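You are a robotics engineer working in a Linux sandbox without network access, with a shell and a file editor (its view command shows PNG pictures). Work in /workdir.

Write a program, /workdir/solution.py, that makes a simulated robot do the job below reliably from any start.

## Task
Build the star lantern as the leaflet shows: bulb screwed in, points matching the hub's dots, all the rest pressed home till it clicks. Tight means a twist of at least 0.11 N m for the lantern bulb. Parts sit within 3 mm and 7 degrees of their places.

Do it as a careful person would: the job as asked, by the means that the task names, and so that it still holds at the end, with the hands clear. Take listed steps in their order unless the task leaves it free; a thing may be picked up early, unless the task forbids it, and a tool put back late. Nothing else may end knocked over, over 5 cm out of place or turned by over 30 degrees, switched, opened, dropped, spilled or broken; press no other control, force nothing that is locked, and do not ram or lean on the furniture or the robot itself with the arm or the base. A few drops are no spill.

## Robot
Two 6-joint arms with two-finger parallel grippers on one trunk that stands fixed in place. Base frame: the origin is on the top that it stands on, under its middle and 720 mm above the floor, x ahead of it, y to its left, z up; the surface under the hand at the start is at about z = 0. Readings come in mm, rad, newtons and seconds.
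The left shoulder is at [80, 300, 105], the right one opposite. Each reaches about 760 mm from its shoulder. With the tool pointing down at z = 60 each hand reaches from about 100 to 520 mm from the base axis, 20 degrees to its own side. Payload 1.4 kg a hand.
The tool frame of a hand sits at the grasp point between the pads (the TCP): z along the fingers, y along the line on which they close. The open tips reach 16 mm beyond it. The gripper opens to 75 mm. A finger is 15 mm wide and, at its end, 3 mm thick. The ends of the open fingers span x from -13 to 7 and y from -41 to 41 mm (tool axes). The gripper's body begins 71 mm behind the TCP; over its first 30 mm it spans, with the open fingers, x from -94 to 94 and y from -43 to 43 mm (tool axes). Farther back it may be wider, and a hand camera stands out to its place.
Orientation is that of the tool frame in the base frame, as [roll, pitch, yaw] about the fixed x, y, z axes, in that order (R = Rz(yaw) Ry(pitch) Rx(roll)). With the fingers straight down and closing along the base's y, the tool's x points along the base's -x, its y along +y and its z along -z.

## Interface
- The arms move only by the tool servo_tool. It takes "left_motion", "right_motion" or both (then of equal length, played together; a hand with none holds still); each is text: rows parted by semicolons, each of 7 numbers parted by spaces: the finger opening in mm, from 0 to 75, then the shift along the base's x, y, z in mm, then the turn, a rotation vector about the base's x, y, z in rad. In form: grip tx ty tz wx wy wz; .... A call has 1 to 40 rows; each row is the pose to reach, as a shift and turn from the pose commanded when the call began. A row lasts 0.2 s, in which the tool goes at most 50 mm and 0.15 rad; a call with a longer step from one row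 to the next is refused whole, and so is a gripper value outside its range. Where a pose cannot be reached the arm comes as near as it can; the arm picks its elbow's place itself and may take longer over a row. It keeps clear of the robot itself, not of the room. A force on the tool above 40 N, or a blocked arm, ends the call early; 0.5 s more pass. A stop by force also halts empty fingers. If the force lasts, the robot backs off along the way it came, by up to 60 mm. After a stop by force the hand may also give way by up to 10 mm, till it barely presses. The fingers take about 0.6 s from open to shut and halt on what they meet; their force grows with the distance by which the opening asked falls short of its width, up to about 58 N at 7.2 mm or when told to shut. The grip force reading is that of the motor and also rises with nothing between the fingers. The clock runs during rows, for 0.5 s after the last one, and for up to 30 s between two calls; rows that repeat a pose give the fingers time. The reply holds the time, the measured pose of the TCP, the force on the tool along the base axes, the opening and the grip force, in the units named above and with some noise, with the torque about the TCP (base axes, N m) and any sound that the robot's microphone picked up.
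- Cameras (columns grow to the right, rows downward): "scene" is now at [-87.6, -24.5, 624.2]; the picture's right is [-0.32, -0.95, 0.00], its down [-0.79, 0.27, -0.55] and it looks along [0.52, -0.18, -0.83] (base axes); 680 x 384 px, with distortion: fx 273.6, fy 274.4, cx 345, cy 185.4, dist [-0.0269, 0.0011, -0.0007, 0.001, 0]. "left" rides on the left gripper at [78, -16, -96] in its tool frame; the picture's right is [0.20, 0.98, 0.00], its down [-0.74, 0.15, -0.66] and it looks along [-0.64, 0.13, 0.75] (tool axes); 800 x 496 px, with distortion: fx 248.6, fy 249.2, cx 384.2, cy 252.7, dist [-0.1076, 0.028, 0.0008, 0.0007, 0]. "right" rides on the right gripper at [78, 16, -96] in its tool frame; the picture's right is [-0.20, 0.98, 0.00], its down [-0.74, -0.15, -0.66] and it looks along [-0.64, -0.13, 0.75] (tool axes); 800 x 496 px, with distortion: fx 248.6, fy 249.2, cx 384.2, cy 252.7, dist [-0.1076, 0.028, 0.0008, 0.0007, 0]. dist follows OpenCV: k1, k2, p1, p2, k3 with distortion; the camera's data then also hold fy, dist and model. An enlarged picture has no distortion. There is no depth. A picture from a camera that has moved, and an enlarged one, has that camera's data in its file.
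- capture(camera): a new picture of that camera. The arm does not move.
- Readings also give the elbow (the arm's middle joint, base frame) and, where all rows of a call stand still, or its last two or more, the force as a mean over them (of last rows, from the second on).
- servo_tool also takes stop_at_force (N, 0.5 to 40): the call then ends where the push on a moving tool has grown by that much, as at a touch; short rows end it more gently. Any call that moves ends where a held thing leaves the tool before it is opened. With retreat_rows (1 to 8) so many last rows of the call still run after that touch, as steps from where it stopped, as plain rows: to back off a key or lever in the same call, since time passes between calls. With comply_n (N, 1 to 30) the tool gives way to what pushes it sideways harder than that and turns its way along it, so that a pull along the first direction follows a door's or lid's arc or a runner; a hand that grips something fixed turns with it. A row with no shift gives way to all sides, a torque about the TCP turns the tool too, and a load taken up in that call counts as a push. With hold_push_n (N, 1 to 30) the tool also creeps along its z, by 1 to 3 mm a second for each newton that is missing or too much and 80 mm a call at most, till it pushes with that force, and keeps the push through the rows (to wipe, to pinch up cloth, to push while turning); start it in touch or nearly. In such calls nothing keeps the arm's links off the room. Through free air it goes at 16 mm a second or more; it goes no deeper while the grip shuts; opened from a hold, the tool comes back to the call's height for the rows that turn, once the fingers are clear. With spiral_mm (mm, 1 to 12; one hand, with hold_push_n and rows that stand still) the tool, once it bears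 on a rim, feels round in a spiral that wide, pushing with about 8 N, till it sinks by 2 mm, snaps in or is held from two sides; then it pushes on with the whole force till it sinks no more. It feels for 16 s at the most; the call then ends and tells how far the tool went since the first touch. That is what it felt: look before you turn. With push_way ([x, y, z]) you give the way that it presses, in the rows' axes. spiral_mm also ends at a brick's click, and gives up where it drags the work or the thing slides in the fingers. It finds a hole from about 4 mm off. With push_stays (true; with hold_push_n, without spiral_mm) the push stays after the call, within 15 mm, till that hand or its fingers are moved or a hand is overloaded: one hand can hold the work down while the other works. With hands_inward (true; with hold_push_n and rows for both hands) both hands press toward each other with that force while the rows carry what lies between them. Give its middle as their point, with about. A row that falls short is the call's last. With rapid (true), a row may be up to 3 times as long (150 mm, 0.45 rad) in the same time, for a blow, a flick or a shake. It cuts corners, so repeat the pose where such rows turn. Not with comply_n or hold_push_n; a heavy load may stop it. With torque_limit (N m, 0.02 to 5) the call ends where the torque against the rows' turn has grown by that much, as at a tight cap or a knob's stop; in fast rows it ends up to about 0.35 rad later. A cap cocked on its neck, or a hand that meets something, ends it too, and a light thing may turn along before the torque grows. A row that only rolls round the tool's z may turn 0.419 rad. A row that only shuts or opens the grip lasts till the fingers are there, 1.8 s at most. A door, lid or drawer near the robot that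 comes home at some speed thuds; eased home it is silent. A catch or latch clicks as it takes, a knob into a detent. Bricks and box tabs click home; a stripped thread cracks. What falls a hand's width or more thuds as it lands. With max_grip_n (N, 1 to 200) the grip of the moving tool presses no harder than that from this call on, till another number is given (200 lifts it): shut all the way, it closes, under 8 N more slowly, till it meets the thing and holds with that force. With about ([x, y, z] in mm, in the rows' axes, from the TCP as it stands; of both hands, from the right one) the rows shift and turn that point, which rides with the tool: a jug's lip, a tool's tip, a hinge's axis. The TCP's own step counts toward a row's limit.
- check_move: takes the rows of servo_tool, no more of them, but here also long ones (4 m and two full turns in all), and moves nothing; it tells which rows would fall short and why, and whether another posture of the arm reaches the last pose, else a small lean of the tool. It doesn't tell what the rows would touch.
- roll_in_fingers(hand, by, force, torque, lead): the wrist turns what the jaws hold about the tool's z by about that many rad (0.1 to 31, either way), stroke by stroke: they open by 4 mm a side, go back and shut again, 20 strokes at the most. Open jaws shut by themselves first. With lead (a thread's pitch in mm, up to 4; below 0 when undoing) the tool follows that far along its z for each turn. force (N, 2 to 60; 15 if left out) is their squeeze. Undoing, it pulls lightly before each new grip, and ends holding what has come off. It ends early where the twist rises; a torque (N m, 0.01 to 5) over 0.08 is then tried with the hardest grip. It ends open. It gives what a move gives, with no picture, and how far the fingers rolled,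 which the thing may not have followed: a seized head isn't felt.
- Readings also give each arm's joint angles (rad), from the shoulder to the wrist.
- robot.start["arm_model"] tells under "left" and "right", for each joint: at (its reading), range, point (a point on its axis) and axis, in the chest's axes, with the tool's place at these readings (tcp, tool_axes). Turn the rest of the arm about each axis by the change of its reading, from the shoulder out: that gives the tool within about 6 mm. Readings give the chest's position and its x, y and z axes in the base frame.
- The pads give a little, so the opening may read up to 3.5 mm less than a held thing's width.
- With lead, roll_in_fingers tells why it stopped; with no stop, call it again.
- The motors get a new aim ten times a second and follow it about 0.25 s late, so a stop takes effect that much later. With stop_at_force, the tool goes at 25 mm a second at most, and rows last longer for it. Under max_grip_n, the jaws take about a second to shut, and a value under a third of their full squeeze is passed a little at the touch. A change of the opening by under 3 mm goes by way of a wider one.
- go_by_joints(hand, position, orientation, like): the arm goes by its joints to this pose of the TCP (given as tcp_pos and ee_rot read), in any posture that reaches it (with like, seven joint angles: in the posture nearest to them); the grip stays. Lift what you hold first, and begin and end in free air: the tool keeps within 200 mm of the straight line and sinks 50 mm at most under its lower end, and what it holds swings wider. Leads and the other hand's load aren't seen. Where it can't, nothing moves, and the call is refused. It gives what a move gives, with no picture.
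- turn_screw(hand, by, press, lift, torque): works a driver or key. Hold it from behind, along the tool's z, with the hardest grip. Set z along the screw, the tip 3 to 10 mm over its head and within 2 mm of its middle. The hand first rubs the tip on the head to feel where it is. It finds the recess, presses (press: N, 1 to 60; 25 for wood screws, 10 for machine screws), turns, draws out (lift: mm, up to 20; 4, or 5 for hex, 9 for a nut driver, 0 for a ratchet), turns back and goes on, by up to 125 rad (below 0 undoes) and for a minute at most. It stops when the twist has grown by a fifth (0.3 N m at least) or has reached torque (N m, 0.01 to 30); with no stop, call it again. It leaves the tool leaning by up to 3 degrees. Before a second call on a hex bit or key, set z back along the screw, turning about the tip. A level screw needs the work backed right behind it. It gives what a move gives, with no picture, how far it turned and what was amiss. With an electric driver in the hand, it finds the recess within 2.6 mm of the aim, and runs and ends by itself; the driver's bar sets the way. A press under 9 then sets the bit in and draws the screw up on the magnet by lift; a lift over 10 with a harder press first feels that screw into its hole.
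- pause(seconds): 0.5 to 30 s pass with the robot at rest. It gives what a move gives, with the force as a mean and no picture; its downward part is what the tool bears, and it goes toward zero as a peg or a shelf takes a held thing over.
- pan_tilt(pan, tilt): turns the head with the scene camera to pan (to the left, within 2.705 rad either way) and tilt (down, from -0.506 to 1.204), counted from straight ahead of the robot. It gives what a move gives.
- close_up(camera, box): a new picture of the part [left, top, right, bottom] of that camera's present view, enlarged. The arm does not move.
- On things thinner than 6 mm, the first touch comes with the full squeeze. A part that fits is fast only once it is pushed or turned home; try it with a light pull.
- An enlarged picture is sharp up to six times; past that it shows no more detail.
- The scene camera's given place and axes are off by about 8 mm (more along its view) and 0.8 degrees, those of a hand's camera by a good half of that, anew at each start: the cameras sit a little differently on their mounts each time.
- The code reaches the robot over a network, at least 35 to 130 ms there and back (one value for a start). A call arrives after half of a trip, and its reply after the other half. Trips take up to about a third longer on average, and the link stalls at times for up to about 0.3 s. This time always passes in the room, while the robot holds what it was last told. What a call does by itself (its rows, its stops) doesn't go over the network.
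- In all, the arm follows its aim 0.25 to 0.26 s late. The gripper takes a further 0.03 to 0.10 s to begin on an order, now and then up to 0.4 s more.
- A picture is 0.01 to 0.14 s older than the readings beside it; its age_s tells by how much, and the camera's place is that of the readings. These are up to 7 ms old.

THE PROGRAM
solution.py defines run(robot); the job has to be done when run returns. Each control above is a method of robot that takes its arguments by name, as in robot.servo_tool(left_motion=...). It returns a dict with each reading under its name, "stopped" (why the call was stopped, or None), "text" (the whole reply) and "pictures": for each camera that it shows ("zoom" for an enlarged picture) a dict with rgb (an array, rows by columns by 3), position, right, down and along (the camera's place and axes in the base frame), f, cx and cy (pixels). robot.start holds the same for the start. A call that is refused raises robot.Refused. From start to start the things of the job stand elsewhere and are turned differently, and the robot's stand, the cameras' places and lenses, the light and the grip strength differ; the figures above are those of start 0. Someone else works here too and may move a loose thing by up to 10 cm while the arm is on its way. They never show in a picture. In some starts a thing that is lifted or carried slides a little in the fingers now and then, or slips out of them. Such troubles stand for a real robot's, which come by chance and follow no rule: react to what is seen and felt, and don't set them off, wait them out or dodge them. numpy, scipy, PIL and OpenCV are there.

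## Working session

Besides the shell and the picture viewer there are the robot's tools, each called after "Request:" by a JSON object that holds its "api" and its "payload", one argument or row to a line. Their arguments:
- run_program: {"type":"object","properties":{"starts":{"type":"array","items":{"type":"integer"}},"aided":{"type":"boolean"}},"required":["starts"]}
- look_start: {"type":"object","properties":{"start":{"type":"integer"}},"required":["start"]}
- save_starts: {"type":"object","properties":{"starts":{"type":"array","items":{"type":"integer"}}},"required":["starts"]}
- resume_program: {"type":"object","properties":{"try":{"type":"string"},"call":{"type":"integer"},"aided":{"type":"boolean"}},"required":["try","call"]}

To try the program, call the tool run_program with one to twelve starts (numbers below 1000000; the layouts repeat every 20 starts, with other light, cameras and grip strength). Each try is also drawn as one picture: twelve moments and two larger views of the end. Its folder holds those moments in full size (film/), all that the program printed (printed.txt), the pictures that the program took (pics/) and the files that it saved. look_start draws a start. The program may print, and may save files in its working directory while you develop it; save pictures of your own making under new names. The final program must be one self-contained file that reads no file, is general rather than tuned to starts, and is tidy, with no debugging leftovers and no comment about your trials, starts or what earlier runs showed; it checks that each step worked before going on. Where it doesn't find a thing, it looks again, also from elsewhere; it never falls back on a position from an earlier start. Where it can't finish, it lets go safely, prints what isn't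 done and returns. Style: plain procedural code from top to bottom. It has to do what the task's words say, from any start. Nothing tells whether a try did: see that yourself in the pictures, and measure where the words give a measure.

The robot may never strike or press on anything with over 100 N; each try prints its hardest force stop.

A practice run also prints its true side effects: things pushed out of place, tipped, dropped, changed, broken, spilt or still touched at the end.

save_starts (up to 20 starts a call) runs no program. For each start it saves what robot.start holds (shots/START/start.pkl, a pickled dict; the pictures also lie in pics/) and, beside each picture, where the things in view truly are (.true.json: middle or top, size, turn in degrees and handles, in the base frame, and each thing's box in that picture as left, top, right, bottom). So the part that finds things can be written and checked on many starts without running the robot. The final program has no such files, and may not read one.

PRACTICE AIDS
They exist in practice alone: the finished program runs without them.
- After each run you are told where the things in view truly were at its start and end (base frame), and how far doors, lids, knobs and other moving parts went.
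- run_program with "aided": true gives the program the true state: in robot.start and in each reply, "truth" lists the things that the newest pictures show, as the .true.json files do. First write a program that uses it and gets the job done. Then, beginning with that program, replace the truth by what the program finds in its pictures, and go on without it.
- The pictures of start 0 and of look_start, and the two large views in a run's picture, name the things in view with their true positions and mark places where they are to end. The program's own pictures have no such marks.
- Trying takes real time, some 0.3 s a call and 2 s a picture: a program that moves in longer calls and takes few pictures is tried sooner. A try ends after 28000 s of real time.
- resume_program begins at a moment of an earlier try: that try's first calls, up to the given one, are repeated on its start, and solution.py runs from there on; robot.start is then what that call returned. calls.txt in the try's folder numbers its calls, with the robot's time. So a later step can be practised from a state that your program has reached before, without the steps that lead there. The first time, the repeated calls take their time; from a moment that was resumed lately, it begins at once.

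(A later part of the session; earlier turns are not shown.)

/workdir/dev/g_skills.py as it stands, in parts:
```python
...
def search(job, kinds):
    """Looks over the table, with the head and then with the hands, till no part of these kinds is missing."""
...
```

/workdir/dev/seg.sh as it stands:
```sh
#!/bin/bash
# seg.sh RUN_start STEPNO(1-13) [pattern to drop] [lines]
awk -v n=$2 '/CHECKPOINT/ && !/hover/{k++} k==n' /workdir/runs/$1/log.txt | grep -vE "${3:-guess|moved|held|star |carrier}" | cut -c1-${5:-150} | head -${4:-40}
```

```bash
cd /workdir/dev; D="guess|moved|star |carrier|>>|held|RESULT|hover"; ./seg.sh 019_start2 11 "$D" 40 125; ./seg.sh 019_start2 12 "$D" 45 125
```

```text
[439 594s p138] CHECKPOINT tassel real 1091
[439 594s p138] PLAN tassel right (22.4, 60, 180, 0) 0 16.7 False [342. -67.  18.] [ 0.1 -0.9  0.5]
[441 605s p139] seen from above tassel [-3.9 -2.6  1.3] [-2.7  1.9 -0.1] 0.5048244149879111 0
[445 608s p140] approach 22 quality 0.52 off [-0.3  2.   2.4]
[449 611s p141] approach 0 quality 0.42 off [-1.1  0.6  2.7]
[451 612s p142] approach 0 quality 0.39 off [-1.2 -0.8 -0.4]
[452 614s p142] gripped tassel 20.4 26.1
[462 626s p145] PLAN tassel right (22.4, 60, 180, 0) 0 16.9 False [342. -67.  18.] [ 0.1 -0.9  0.5]
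[464 635s p146] seen from above tassel [ 0.7  0.2 -0.9] [-0.6  1.8  0.2] 0.43024237542493593 0
[466 636s p147] approach 22 quality 0.53 off [ 1.5 -0.6  1.2]
[469 638s p148] approach 0 quality 0.50 off [0.7 0.  0.5]
[470 640s p148] gripped tassel 20.0 25.8
[480 649s p151] PLAN tassel right (22.4, 60, 180, 0) 0 16.9 False [342. -67.  18.] [ 0.1 -0.9  0.5]
[482 659s p152] seen from above tassel [ 0.6  0.2 -0.8] [-1.1  2.4  0.1] 0.36812353094429084 0
[484 660s p153] approach 22 quality 0.52 off [0.1 0.3 1.4]
[486 661s p154] approach 0 quality 0.50 off [ 0.6 -0.7  0.2]
[487 663s p154] gripped tassel 20.0 26.8
[497 673s p157] PLAN tassel right (22.4, 45, 0, 0) 0 15.0 False [304. -53.  19.] [ 0.1 -0.5  0.9]
[500 688s p158] seen from above tassel [ 2.7 -1.1 -0.8] [-4.4  0.6 -0.8] 0.8031412809631379 1.5
[502 689s p159] approach 21 quality 0.63 off [-0.   0.5  1.7]
[504 690s p160] approach 0 quality 0.61 off [0.9 0.1 1.1]
[505 692s p160] gripped tassel 21.1 26.2
[517 706s p163] PLAN tassel left (13.7, 0, 180, -12) 8 11.5 True [234. 220.  25.] [0. 0. 1.]
[521 724s p164] seen from above tassel [ 0.1 -1.3 -0.7] [-3.  -3.5 -0.4] 6.497565960457624 4
[525 728s p165] approach 19 quality 0.72 off [0.  2.9 1.4]
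[529 730s p166] approach 0 quality 0.68 off [-1.4 -0.8  2.6]
[533 734s p167] approach 0 quality 0.71 off [ 0.9 -0.7 -0.1]
[534 735s p167] gripped tassel 13.3 31.9
[546 749s p171] TEXT None heard: snap [-0.2, 1.1, 2.3] [1.3, 0.6, 1.4]
[552 758s p173] STEP tassel True 164s
[552 758s p173] CHECKPOINT tassel real 1443
[552 758s p173] PLAN tassel right (22.4, 60, 0, 25) 0 20.1 False [ 382. -327.    9.] [ 0.1 -0.9  0.5]
[555 769s p174] seen from above tassel [-2.6 -4.4 -1.4] [0.5 0.1 0.9] 1.6630707846590216 4
[557 770s p175] approach 21 quality 0.70 off [-1.7  0.1  0.8]
[561 773s p176] approach 0 quality 0.66 off [0.3 1.2 0.6]
[562 774s p176] gripped tassel 21.8 26.5
[572 786s p178] SWAY
[574 788s p178] SWAY
[576 789s p178] SWAY
[578 791s p178] SWAY
[579 792s p179] PLAN tassel right (13.7, 90, 180, 45) 0 17.1 False [304. -53.  19.] [ 0.1 -0.5  0.9]
[581 800s p180] seen from above tassel [-0.6  1.6 -1.7] [ 0.8  0.3 -0. ] 2.0521886024747076 1.5
[584 802s p181] approach 12 quality 0.44 off [-0.   0.2 -1.6]
[586 803s p182] approach 0 quality 0.40 off [-1.   1.  -0.4]
[587 805s p182] gripped tassel 13.3 30.6
[597 817s p185] PLAN tassel left (22.4, 60, 180, 0) 0 16.6 False [303. -52.  18.] [ 0.1 -0.9  0.5]
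[601 832s p186] seen from above tassel [ 2.7 -1.5  3.8] [-1.2 -1.  -0.6] 0.281429135252131 0
[605 835s p187] approach 22 quality 0.59 off [-0.   0.4 -4.4]
[607 836s p188] approach 0 quality 0.56 off [-0.6 -0.2 -0. ]
[608 838s p188] gripped tassel 19.6 26.7
[618 848s p191] PLAN tassel left (22.4, 45, 0, 0) 0 10.2 False [241. 302.  19.] [ 0.1 -0.5  0.9]
[621 860s p192] seen from above tassel [ 2.9 -0.3 -0.7] [ 0.5  2.1 -0.2] 0.8116748032151064 0
[624 862s p193] approach 21 quality 0.60 off [0.4 0.6 0.6]
[628 865s p194] approach 0 quality 0.58 off [2.3 1.3 1.4]
[629 867s p194] gripped tassel 21.8 26.0
[640 880s p197] PLAN tassel left (22.4, 45, 0, 0) 0 10.0 False [241. 302.  19.] [ 0.1 -0.5  0.9]
[642 887s p198] seen from above tassel [-0.2 -0.7 -0.7] [-1.5  0.5 -0.2] 0.7554780741374321 1.5
[644 889s p199] approach 21 quality 0.64 off [-1.4 -0.  -0.6]
[646 890s p200] approach 0 quality 0.64 off [ 0.4 -1.3  0.4]
[647 892s p200] gripped tassel 21.1 26.6
[658 903s p203] PLAN tassel left (13.7, 0, 0, 0) 0 1.5 True [236.  85.  25.] [0. 0. 1.]
[660 906s p204] seen from above tassel [-3.2  0.2  0.5] [-2.9  1.5 -0.6] 1.7837908887521143 1.5
[664 909s p205] approach 12 quality 0.73 off [-2.   1.   1.5]
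[666 910s p206] approach 0 quality 0.73 off [-0.9 -0.9  2.9]
[668 911s p207] approach 0 quality 0.71 off [ 0.  -0.1 -0. ]
[669 913s p207] gripped tassel 13.3 26.6
[680 925s p211] TEXT None heard: snap [-1.0, 3.2, 3.5] [-0.1, 0.2, 0.1]
[686 934s p213] STEP tassel True 176s
```

```bash
cd /workdir/dev; D="guess|moved|star |carrier|>>|held|RESULT|hover"; ./seg.sh 019_start11 12 "$D" 50 125; ./seg.sh 019_start4 6 "$D" 25 125;  ./seg.sh 019_start7 11 "$D" 35 125
```

```text
[670 846s p188] CHECKPOINT tassel real 1604
[670 846s p188] PLAN tassel right (22.4, -165, 180, 0) 0 35.9 False [353.  77.  21.] [ 0.1  0.8 -0.6]
[673 858s p189] seen from above tassel [ 0.4 -0.5 -0.2] [-1.4  2.3 -0.5] 0.9602729645980655 0
[675 860s p190] approach 19 quality 0.56 off [ 0.2  0.3 -0.8]
[677 861s p191] approach 0 quality 0.54 off [-0.  -0.2  0.1]
[678 862s p191] gripped tassel 19.7 26.3
[689 876s p194] PLAN tassel left (22.4, -135, 0, 0) 0 32.2 False [313.  83.  21.] [ 0.1  0.8 -0.6]
[693 892s p195] seen from above tassel [  9.  -12.9  -8.9] [96.8 60.6 -5.2] inf 0
[693 892s p195] PLAN tassel right (13.7, 0, 180, -24) -8 6.6 True [ 285. -168.   25.] [0. 0. 1.]
[696 904s p195] late [-0.    -0.023  0.047 -0.036  0.001 -0.008]
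[698 905s p196] seen from above tassel [ 3.1  1.  -2.2] [-3.7  1.2 -1.6] inf 0
[698 905s p196] PLAN tassel left (13.7, 0, 180, -12) 0 10.9 False [345.  35.  20.] [0.1 0.  1. ]
[699 914s p196] late [ 0.01  -0.006 -0.041  0.044  0.001  0.021]
[702 918s p197] seen from above tassel [-4.5 -0.9 -3.1] [0.9 0.8 0.4] 4.002829796161115 4
[704 919s p198] approach 15 quality 0.66 off [-0.4  0.6 -1.1]
[706 920s p199] approach 0 quality 0.58 off [-1.3 -1.4 -0.6]
[707 922s p199] gripped tassel 13.1 26.0
[718 935s p202] PLAN tassel right (13.7, 0, 180, 12) -16 7.6 True [ 285. -168.   25.] [0. 0. 1.]
[721 943s p203] seen from above tassel [-1.7  0.9 -1.6] [ 1.3  2.7 -0.5] 3.0281893302268936 1.5
[723 945s p204] approach 18 quality 0.74 off [-2.5  0.5 -0.6]
[728 950s p204] PLAN tassel right (22.4, -30, 0, 0) 0 7.5 False [ 368. -251.   19.] [0.1 0.5 0.9]
[730 959s p204] late [-0.001  0.01  -0.016  0.026 -0.004  0.006]
[732 960s p205] seen from above tassel [-1.6  4.1 -0.2] [-3.3 -4.8  1.4] 0.25491930703114 0
[735 962s p206] approach 21 quality 0.67 off [-0.2 -0.1 -0.7]
[739 965s p207] approach 0 quality 0.71 off [-1.3 -1.7 -1.1]
[740 967s p207] gripped tassel 21.4 26.2
[752 984s p210] PLAN tassel right (13.7, 0, 180, 0) 0 1.7 True [ 285. -168.   25.] [0. 0. 1.]
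[755 991s p211] seen from above tassel [1.9 2.4 0.1] [-1.1 -1.3 -0.2] 1.8426158921204967 0
[758 993s p212] approach 16 quality 0.69 off [-2.3 -0.5  1. ]
[762 996s p213] approach 0 quality 0.73 off [ 0.2 -1.1 -0.3]
[763 998s p213] gripped tassel 13.3 31.1
[783 1024s p219] higher 2.7 13.1
[786 1027s p219] TEXT None heard: snap [1.1, 0.7, -0.1] [0.8, -0.1, 4.2]
[791 1033s p220] STEP tassel True 187s
[268 374s p90] CHECKPOINT yellow point real 615
[268 374s p90] PLAN ring right (71.2, 0, 0, 0) 0 5.0 False [ 230. -500.   -1.] [0. 0. 1.]
[272 384s p91] seen from above ring [ 1.  -4.8 -0.2] [-0.5  0.2  0. ] 0.013715593623672145 0
[274 386s p92] approach 17 quality 0.76 off [ 0.6 -1.4  0.7]
[276 387s p93] approach 0 quality 0.77 off [-0.7 -1.  -0. ]
[277 388s p93] gripped ring 69.4 28.5
[287 400s p96] PLAN yellow point right (54, 0, 0, 0) 6 4.5 True [ 349. -102.    9.] [0. 0. 1.]
[288 404s p96] late [ 0.005 -0.029  0.017  0.003  0.    -0.002]
[290 405s p97] seen from above yellow point [-7.2  4.   0.5] [-1.4  0.2 -0.2] inf 0
[290 405s p97] PLAN yellow point right (54, 0, 180, 0) 12 6.4 True [ 349. -102.    9.] [0. 0. 1.]
[292 412s p97] late [-0.007  0.024  0.025 -0.015 -0.013 -0.004]
[294 413s p98] seen from above yellow point [-2.9  1.9  2.6] [ 5.5 -1.   0.1] 1.389994216838297 4
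[297 415s p99] approach 23 quality 0.57 off [-2.1 -0.1  2.8]
[301 418s p100] approach 0 quality 0.56 off [0.5 0.8 3.9]
[305 421s p101] approach 0 quality 0.54 off [-0.   0.8  3.9]
[309 423s p102] approach 0 quality 0.56 off [-0.   0.8  3.9]
[311 426s p102] PLAN yellow point left (54, 0, 0, -24) 0 6.8 True [ 349. -102.    9.] [0. 0. 1.]
[315 437s p103] seen from above yellow point [ 4.3 -3.7 -4.6] [-0.2 -0.1 -0. ] 1.4013391772016188 0
[318 439s p104] approach 22 quality 0.53 off [ 1.1 -1.   0.4]
[320 440s p105] approach 0 quality 0.51 off [ 0.7 -0.8 -0.7]
[321 442s p105] gripped yellow point 53.4 27.2
[337 465s p111] STEP yellow point True 90s
[537 660s p147] CHECKPOINT tassel real 1239
[537 660s p147] PLAN tassel right (22.4, 45, 180, 0) 0 15.3 False [186.  24.  10.] [ 0.1 -0.5  0.9]
[539 674s p148] seen from above tassel [2.6 4.6 0.9] [1.4 6.8 0.7] 7.046568412882208 4
[539 674s p148] PLAN tassel right (22.4, 75, 180, 0) 0 17.2 False [187.  24.   9.] [ 0.1 -0.9  0.5]
[541 686s p149] seen from above tassel [ 2.  -2.7 -0.1] [-0.5 -1.5  1.8] 0.5033461086163407 0
[543 687s p150] approach 22 quality 0.60 off [-0.7 -0.6  0.6]
[545 688s p151] approach 0 quality 0.56 off [-0.8  0.9 -0.7]
[546 690s p151] gripped tassel 20.0 30.1
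[557 703s p154] PLAN tassel right (22.4, 45, 180, 0) 0 11.8 False [186.  24.  10.] [ 0.1 -0.5  0.9]
[559 714s p155] seen from above tassel [ 0.7 -0.8 -0.4] [1.  1.  0.1] 1.1241419616249528 4
[562 716s p156] approach 22 quality 0.53 off [0.3 0.4 0.4]
[564 717s p157] approach 0 quality 0.49 off [-0.6  0.6  2.3]
[568 720s p158] approach 0 quality 0.48 off [-0.7  0.5  1.9]
[569 721s p158] gripped tassel 19.8 29.9
[580 733s p161] PLAN tassel right (22.4, 45, 180, 0) 0 10.1 False [186.  24.  10.] [ 0.1 -0.5  0.9]
[582 743s p162] seen from above tassel [ 0.6 -1.5 -1.3] [3.2 2.5 0.8] 1.0316473314903 1.5
[584 744s p163] approach 22 quality 0.53 off [-1.3  0.2 -0.3]
[588 747s p164] approach 0 quality 0.48 off [0.6 0.1 2.8]
[592 749s p165] approach 0 quality 0.49 off [0.8 0.1 2.6]
[596 752s p166] approach 0 quality 0.49 off [ 0.6 -0.1  2.6]
[598 754s p166] PLAN tassel right (13.7, 0, 180, -12) 8 13.5 True [300. -38.  25.] [0. 0. 1.]
[600 764s p167] seen from above tassel [ 1.2 -1.4 -0.2] [-0.6  1.3  0.8] 9.802936509440105 4
[602 766s p168] approach 19 quality 0.47 off [-1.   0.2 -1.6]
[605 768s p169] approach 0 quality 0.45 off [-1.   1.8  3.1]
[608 770s p170] approach 0 quality 0.44 off [-0.3 -1.1 -1.1]
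[609 771s p170] gripped tassel 13.2 26.1
[620 782s p174] TEXT None heard: snap [-0.6, 0.0, 0.6] [1.3, 1.0, 1.1]
[626 791s p176] STEP tassel True 130s
```

```bash
cd /workdir/dev; ./r <<'EOF'
import re,glob,math
for f in sorted(glob.glob('/workdir/runs/01[69]_start*/log.txt')):
    L=open(f).read().splitlines(); want=None; out=[]
    best={}
    for l in L:
        m=re.search(r'p(\d+)\]\s+guess tassel .* sure ([\d.]+) \[.*\] \[(.*)\]',l)
        if m:
            z=[float(v) for v in m[3].split()]; p=int(m[1])
            if p not in best or best[p][0]<float(m[2]): best[p]=float(m[2]),round(math.degrees(math.atan2(z[1],z[2]))),round(math.degrees(math.asin(z[0])))
    for i,l in enumerate(L):
        m=re.search(r'p(\d+)\] PLAN tassel (\w+) (\(.*\)) (\S+) \S+ (\w+) \[.*\] \[(.*)\]',l)
        if m:
            nxt=next((x for x in L[i+1:] if 'PLAN' in x or 'STEP' in x),None)
            seg=L[i+1:L.index(nxt,i+1)] if nxt else []
            p0=int(m[1]); p1=int(re.search(r'p(\d+)\]',nxt)[1]) if nxt else 0
            if any('gripped' in x for x in seg) and m[5]=='False':
                z=[float(v) for v in m[6].split()]
                held=[re.sub(r'.*held tassel ','',x) for x in seg if 'held' in x]
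                print(f.split('/')[3],p0,m[3],'from',best.get(p0+1),'want',round(math.degrees(math.atan2(z[1],z[2]))),'got',best.get(p1),held[:1])
EOF
```

```text
016_start0 417 (9.2, 180, -180) from (0.61, 75, 3) want 72 got (0.64, 61, 6) ['0.63 [-1.9 -0.7  0.6] [0.6 1.5 1.6]']
016_start0 436 (13.7, 270, -54) from (0.73, 65, 8) want 0 got (0.73, 66, 8) ['0.69 [-0.  -0.7 -0.2] [-0.2  0.4 -0.7]']
016_start0 443 (13.7, 270, -45) from (0.81, 62, 6) want 0 got (0.72, 63, 7) ['0.63 [ 0.4 -0.9  0.9] [1.3 3.2 0.4]']
016_start0 451 (9.2, 0, -180) from (0.72, 65, 5) want 72 got (0.76, 63, 4) ['0.74 [ 0.1 -0.5 -1.5] [ 0.4 -0.2  1. ]']
016_start0 463 (9.2, 180, -180) from (0.79, 78, 5) want 72 got None []
016_start11 255 (13.7, 270, 36) from (0.83, -64, 4) want 0 got (0.83, -61, 7) ['0.63 [-0.7 -0.6 -0.9] [-1.3  0.7  1. ]']
016_start11 324 (9.2, 180, -12) from (0.78, -64, 6) want -72 got (0.75, -60, 4) ['0.72 [ 2.1 -0.6  1.3] [-0.4 -2.1 -0.5]']
016_start11 348 (13.7, 0, -156) from (0.81, 179, -3) want 0 got (0.73, -90, -90) ['0.72 [-0.  -0.2  0.5] [ 2.1  2.9 -0.1]']
016_start11 354 (13.7, 180, 36) from (0.77, 180, -90) want 0 got (0.78, -9, 4) ['0.72 [1.6 0.  1.1] [-1.  -0.2 -0.3]']
016_start11 387 (13.7, 90, 36) from (0.69, 62, 3) want 0 got (0.65, 74, 3) ['0.61 [-1.6  0.4  0.6] [-0.5 -2.  -0.6]']
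016_start6 408 (9.2, 0, 168) from (0.75, 63, 5) want 72 got (0.71, 66, 6) ['0.62 [-0.5 -0.3 -1.5] [ 1.5 -1.1  0.3]']
016_start7 471 (13.7, 90, -45) from (0.8, -63, 5) want 0 got (0.57, -64, 6) ['0.67 [0.5 0.1 1.1] [-0.  -2.   0.3]']
016_start8 485 (13.7, 180, 36) from (0.76, -7, 3) want 0 got None ['0.77 [-3.3 -0.8  4.3] [0.3 8.5 0.9]']
016_start8 492 (9.2, 0, -96) from (0.76, -153, -90) want 0 got (0.74, 180, -90) ['0.66 [ 0.  -0.9 -0.4] [ 0.1 -0.6 -0.1]']
016_start8 642 (13.7, 90, -45) from (0.77, -62, 6) want 0 got (0.69, -59, 6) ['0.60 [0.2 0.5 0.9] [-0.4 -0.  -0.8]']
016_start8 649 (13.7, 270, 18) from (0.76, -63, 3) want 0 got (0.73, -63, 3) ['0.66 [-2.   0.3  2.5] [ -1.1 -32.1   1. ]']
016_start8 656 (13.7, 270, 18) from (0.76, -63, 3) want 0 got (0.68, 72, 6) ['0.62 [-2.4 -0.3  1.3] [ 2.1 -3.6  1.1]']
016_start8 664 (9.2, 180, -180) from (0.69, 63, 4) want 72 got (0.67, 62, 5) ['0.57 [-1.7  0.9 -0. ] [1.3 0.2 0.9]']
016_start8 681 (13.7, 270, -45) from (0.8, 62, 6) want 0 got (0.69, 78, 5) ['0.62 [ 0.3 -0.8  0.2] [0.3 1.  0.8]']
016_start8 687 (9.2, 180, -180) from (0.7, 76, 4) want 72 got (0.62, 64, 3) ['0.58 [-3.5  1.2  1.7] [ 1.7 -0.4  1. ]']
019_start0 174 (22.4, -75, 180, 0) from (0.71, 83, 4) want 61 got (0.72, 62, 6) ['0.48 [ 0.6 -0.2 -0. ] [-0.2  0.2  0.1]']
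019_start11 165 (22.4, 45, 0, 0) from (0.81, -61, 5) want -29 got (0.8, -60, 6) ['0.70 [-0.5 -0.3 -0.8] [0.8 0.3 1.5]']
019_start11 172 (22.4, 45, 0, 0) from (0.8, -62, 5) want -29 got (0.8, -63, 5) ['0.63 [-0.8 -0.8 -0.8] [-0.8 -0.5 -0.9]']
019_start11 188 (22.4, -165, 180, 0) from (0.74, -178, -2) want 127 got (0.68, 158, 4) ['0.48 [ 0.1 -0.2  0. ] [-0.1 -0.4 -0.5]']
019_start11 196 (13.7, 0, 180, -12) from (0.77, 45, 5) want 0 got (0.77, 26, 6) ['0.62 [-0.  -0.   0.2] [0.6 0.5 0.7]']
019_start11 204 (22.4, -30, 0, 0) from (0.79, 26, 5) want 29 got (0.81, 26, 5) ['0.68 [ 0.1 -0.9 -0.6] [-2.  -0.2 -1.6]']
019_start13 155 (22.4, 75, 180, 0) from (0.71, -64, 6) want -61 got (0.59, -63, 6) ['0.47 [-1.4 -0.6 -1.2] [-0.8  1.1  1.8]']
019_start2 138 (22.4, 60, 180, 0) from (0.69, -63, 8) want -61 got (0.7, -69, 6) ['0.40 [-0.8 -0.5  0.3] [-0.2  0.1  0.7]']
019_start2 145 (22.4, 60, 180, 0) from (0.71, -68, 6) want -61 got (0.68, -62, 6) ['0.40 [-0.9  0.  -0.1] [ 0.5  0.1 -2.2]']
019_start2 151 (22.4, 60, 180, 0) from (0.7, -66, 6) want -61 got (0.69, -63, 6) ['0.45 [-0.9 -0.3 -0.2] [-0.4  0.9 -1.5]']
019_start2 157 (22.4, 45, 0, 0) from (0.75, -61, 3) want -29 got (0.71, -61, 5) ['0.67 [-1.7 -1.  -0.5] [ 3.3 -1.8 -0.4]']
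019_start2 173 (22.4, 60, 0, 25) from (0.76, -69, 5) want -61 got (0.75, -66, 5) ['0.54 [ 0.4 -0.   0.2] [ 1.8 -1.7  4.1]']
019_start2 179 (13.7, 90, 180, 45) from (0.63, -67, 6) want -29 got (0.81, -61, 6) ['0.44 [-1.1 -0.5  0.5] [-0.1  2.5  1.4]']
019_start2 185 (22.4, 60, 180, 0) from (0.76, -62, 6) want -61 got (0.76, -62, 6) ['0.46 [ 0.2  0.5 -1.2] [-1.1  0.3  0.4]']
019_start2 191 (22.4, 45, 0, 0) from (0.76, -60, 5) want -29 got (0.74, -58, 6) ['0.61 [-0.3  0.8 -1. ] [1.  0.3 1.2]']
019_start2 197 (22.4, 45, 0, 0) from (0.77, -59, 5) want -29 got (0.8, -25, 5) ['0.67 [-0.6  0.2  0.2] [ 0.6  0.  -0.3]']
019_start3 134 (22.4, 45, 180, 0) from (0.71, -66, 6) want -29 got (0.73, -25, 6) ['0.47 [ 0.1 -0.4 -0.1] [-0.6 -0.3  0.6]']
019_start3 151 (22.4, -75, 0, 0) from (0.76, 75, 5) want 61 got (0.73, 60, 7) ['0.61 [ 0.4 -0.2 -0.1] [ 0.4 -0.8 -0.3]']
019_start3 157 (22.4, -45, 180, 0) from (0.69, 71, 6) want 29 got (0.75, 28, 6) ['0.42 [-0.5 -0.1 -0.1] [ 0.4 -0.6 -2.6]']
019_start6 109 (22.4, -75, 180, 0) from (0.72, 63, 6) want 61 got (0.76, 62, 6) ['0.48 [-1.1 -0.6 -0.4] [-1.4 -0.4  2.1]']
019_start7 148 (22.4, 75, 180, 0) from (0.71, -66, 6) want -61 got (0.63, -63, 6) ['0.49 [-0.8 -0.2 -0.6] [ 1.5 -0.3 -0.9]']
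019_start7 154 (22.4, 45, 180, 0) from (0.64, -64, 6) want -29 got (0.63, -59, 8) ['0.47 [-0.5 -0.4 -0.7] [ 1.   0.4 -1.2]']
019_start7 176 (13.7, 90, 0, -54) from (0.81, -62, 5) want -29 got (0.72, -78, 5) ['0.64 [ 0.   0.6 -0. ] [-0.5 -0.7 -0.6]']
019_start7 182 (22.4, 75, 180, 0) from (0.67, -83, 6) want -61 got (0.71, -63, 6) ['0.48 [ 0.1 -0.4 -0.2] [ 0.4 -1.2 -0. ]']
019_start7 188 (22.4, 45, 180, 0) from (0.73, -66, 5) want -29 got (0.64, -27, 7) ['0.53 [-1.3 -0.4 -1. ] [ 1.1 -0.3 -1.7]']
```

```bash
cd /workdir/dev; grep -h ">> .* press" /workdir/runs/019_start*/log.txt | grep -v point | awk '{k=$5" "$7" "($9>0?"click":"-"); n[k]++} END{for(k in n) print k, n[k]}' | sort; grep -h RESULT /workdir/runs/019_start*/log.txt | sed -E 's/.*RESULT //' | sort | awk '{print}' | cut -c1-70 | awk 'NR%3==0'; grep -h "seen from above" /workdir/runs/019_start*/log.txt | awk -F'[][]' '{split($4,a," "); if (a[1]^2+a[2]^2>225) print FILENAME, $0}' | cut -c1-140
```

```text
battery 12 - 1
battery 12 click 3
battery 18 - 1
battery 26 - 1
battery 3 - 16
battery 3 click 2
battery 7 - 4
battery 7 click 12
dome 3 click 7
loop 3 - 4
loop 3 click 1
loop 4 click 4
loop 8 - 4
ring 3 - 1
ring 3 click 5
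ring 7 click 1
tassel 15 click 1
tassel 3 - 2
tassel 3 click 4
tassel 4 - 1
tassel 8 - 1
tassel 8 click 1
tassel 9 - 1
battery 0.59 0.21 [ 1.3 -0.1 -1.9] [-4.1 -2.6 -0. ]
battery 0.63 0.26 [ 1.3 -0.  -1.8] [-3.6 -2.3  0. ]
battery 0.64 0.28 [ 2.2  1.1 -2.2] [ 1.8 -4.2  0. ]
battery 0.65 0.22 [-0.1  0.6 -2. ] [ 3.9 -0.4  0. ]
battery 0.68 0.20 [ 1.2  0.7 -1.3] [ 1.1 -3.1  0. ]
bulb 0.64 0.55 [-0.1 -0.5  4. ] [0.2 0.1 0. ]
bulb 0.72 0.72 [-0.8  0.2  5.4] [-0.1 -0.5 -0. ]
bulb 0.74 0.75 [-0.1 -0.6  5. ] [ 0.3 -0.   0. ]
bulb 0.75 0.75 [-0.4  0.   3.8] [0.1 0.4 0. ]
dome 0.55 0.23 [-0.3 -0.7  0.7] [ 0.7 -0.4 -0. ]
dome 0.67 0.32 [-0.  -0.2  1.7] [ 0.1 -0.3  0. ]
dome 0.81 0.25 [-0.4 -0.1  1.2] [0.5 0.  0. ]
green point 0.68 0.66 [ 0.2  0.4 -0.8] [0.6 0.6 0.2]
green point 0.74 0.72 [ 0.1 -0.6 -1.4] [ 1.2  0.4 -0.4]
green point 0.74 0.73 [-0.3  0.3 -0.9] [-0.8 -0.3  0.2]
green point 0.79 0.79 [-0.  -0.6 -0.9] [0.8 0.1 0.9]
loop 0.61 0.63 [-2.   0.4  3.1] [0.4 0.5 0.7]
loop 0.71 0.71 [-1.1  0.1  1.7] [ 0.5 -0.7 -0.3]
loop 0.74 0.74 [-1.  -0.1  1.7] [-0.1 -0.3  1.2]
red point 0.77 0.74 [ 0.1  0.4 -0.1] [ 0.1 -0.2  0.9]
red point 0.79 0.77 [ 0.6  0.4 -0.8] [ 0.2 -0.2  1.3]
ring 0.51 0.32 [0.  0.1 0.2] [-1.  -0.2  0. ]
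ring 0.55 0.44 [ 0.2  0.1 -0.3] [-0.4 -0.5  0. ]
ring 0.62 0.45 [ 0.1 -0.2 -0.3] [-0.  -0.1  0. ]
tassel 0.62 0.61 [-0.2  0.   0.9] [1.1 1.5 0.4]
tassel 0.69 0.65 [ 0.3 -0.   0.5] [-0.9  0.3 -1. ]
tassel 0.72 0.69 [0.4 0.1 0.4] [ 0.9  0.  -2. ]
tassel 0.75 0.74 [-0.2 -0.1  0.7] [-1.1  1.4 -1.5]
yellow point 0.44 0.36 [-0.2  0.9 -0.7] [0.3 0.9 1.3]
yellow point 0.47 0.38 [ 0.5 -0.4 -1. ] [ 0.7 -1.1  0.6]
yellow point 0.48 0.42 [ 0.8 -0.5 -1. ] [ 0.2 -0.9  0.5]
yellow point 0.49 0.45 [ 0.1 -0.2 -0.1] [ 0.6 -1.8  0.6]
yellow point 0.53 0.47 [-0.6  0.6 -0.7] [ 0.4 -0.  -0. ]
- [693 892s p195] seen from above tassel [  9.  -12.9  -8.9] [96.8 60.6 -5.2] inf 0
- [521 730s p173] seen from above tassel [17.7 -2.2 -3.8] [  1.4 111.7   9.8] inf 0
- [448 591s p136] seen from above battery [ 27.7 -10.3 -28.3] [10.  97.2 -3.6] inf 0
```

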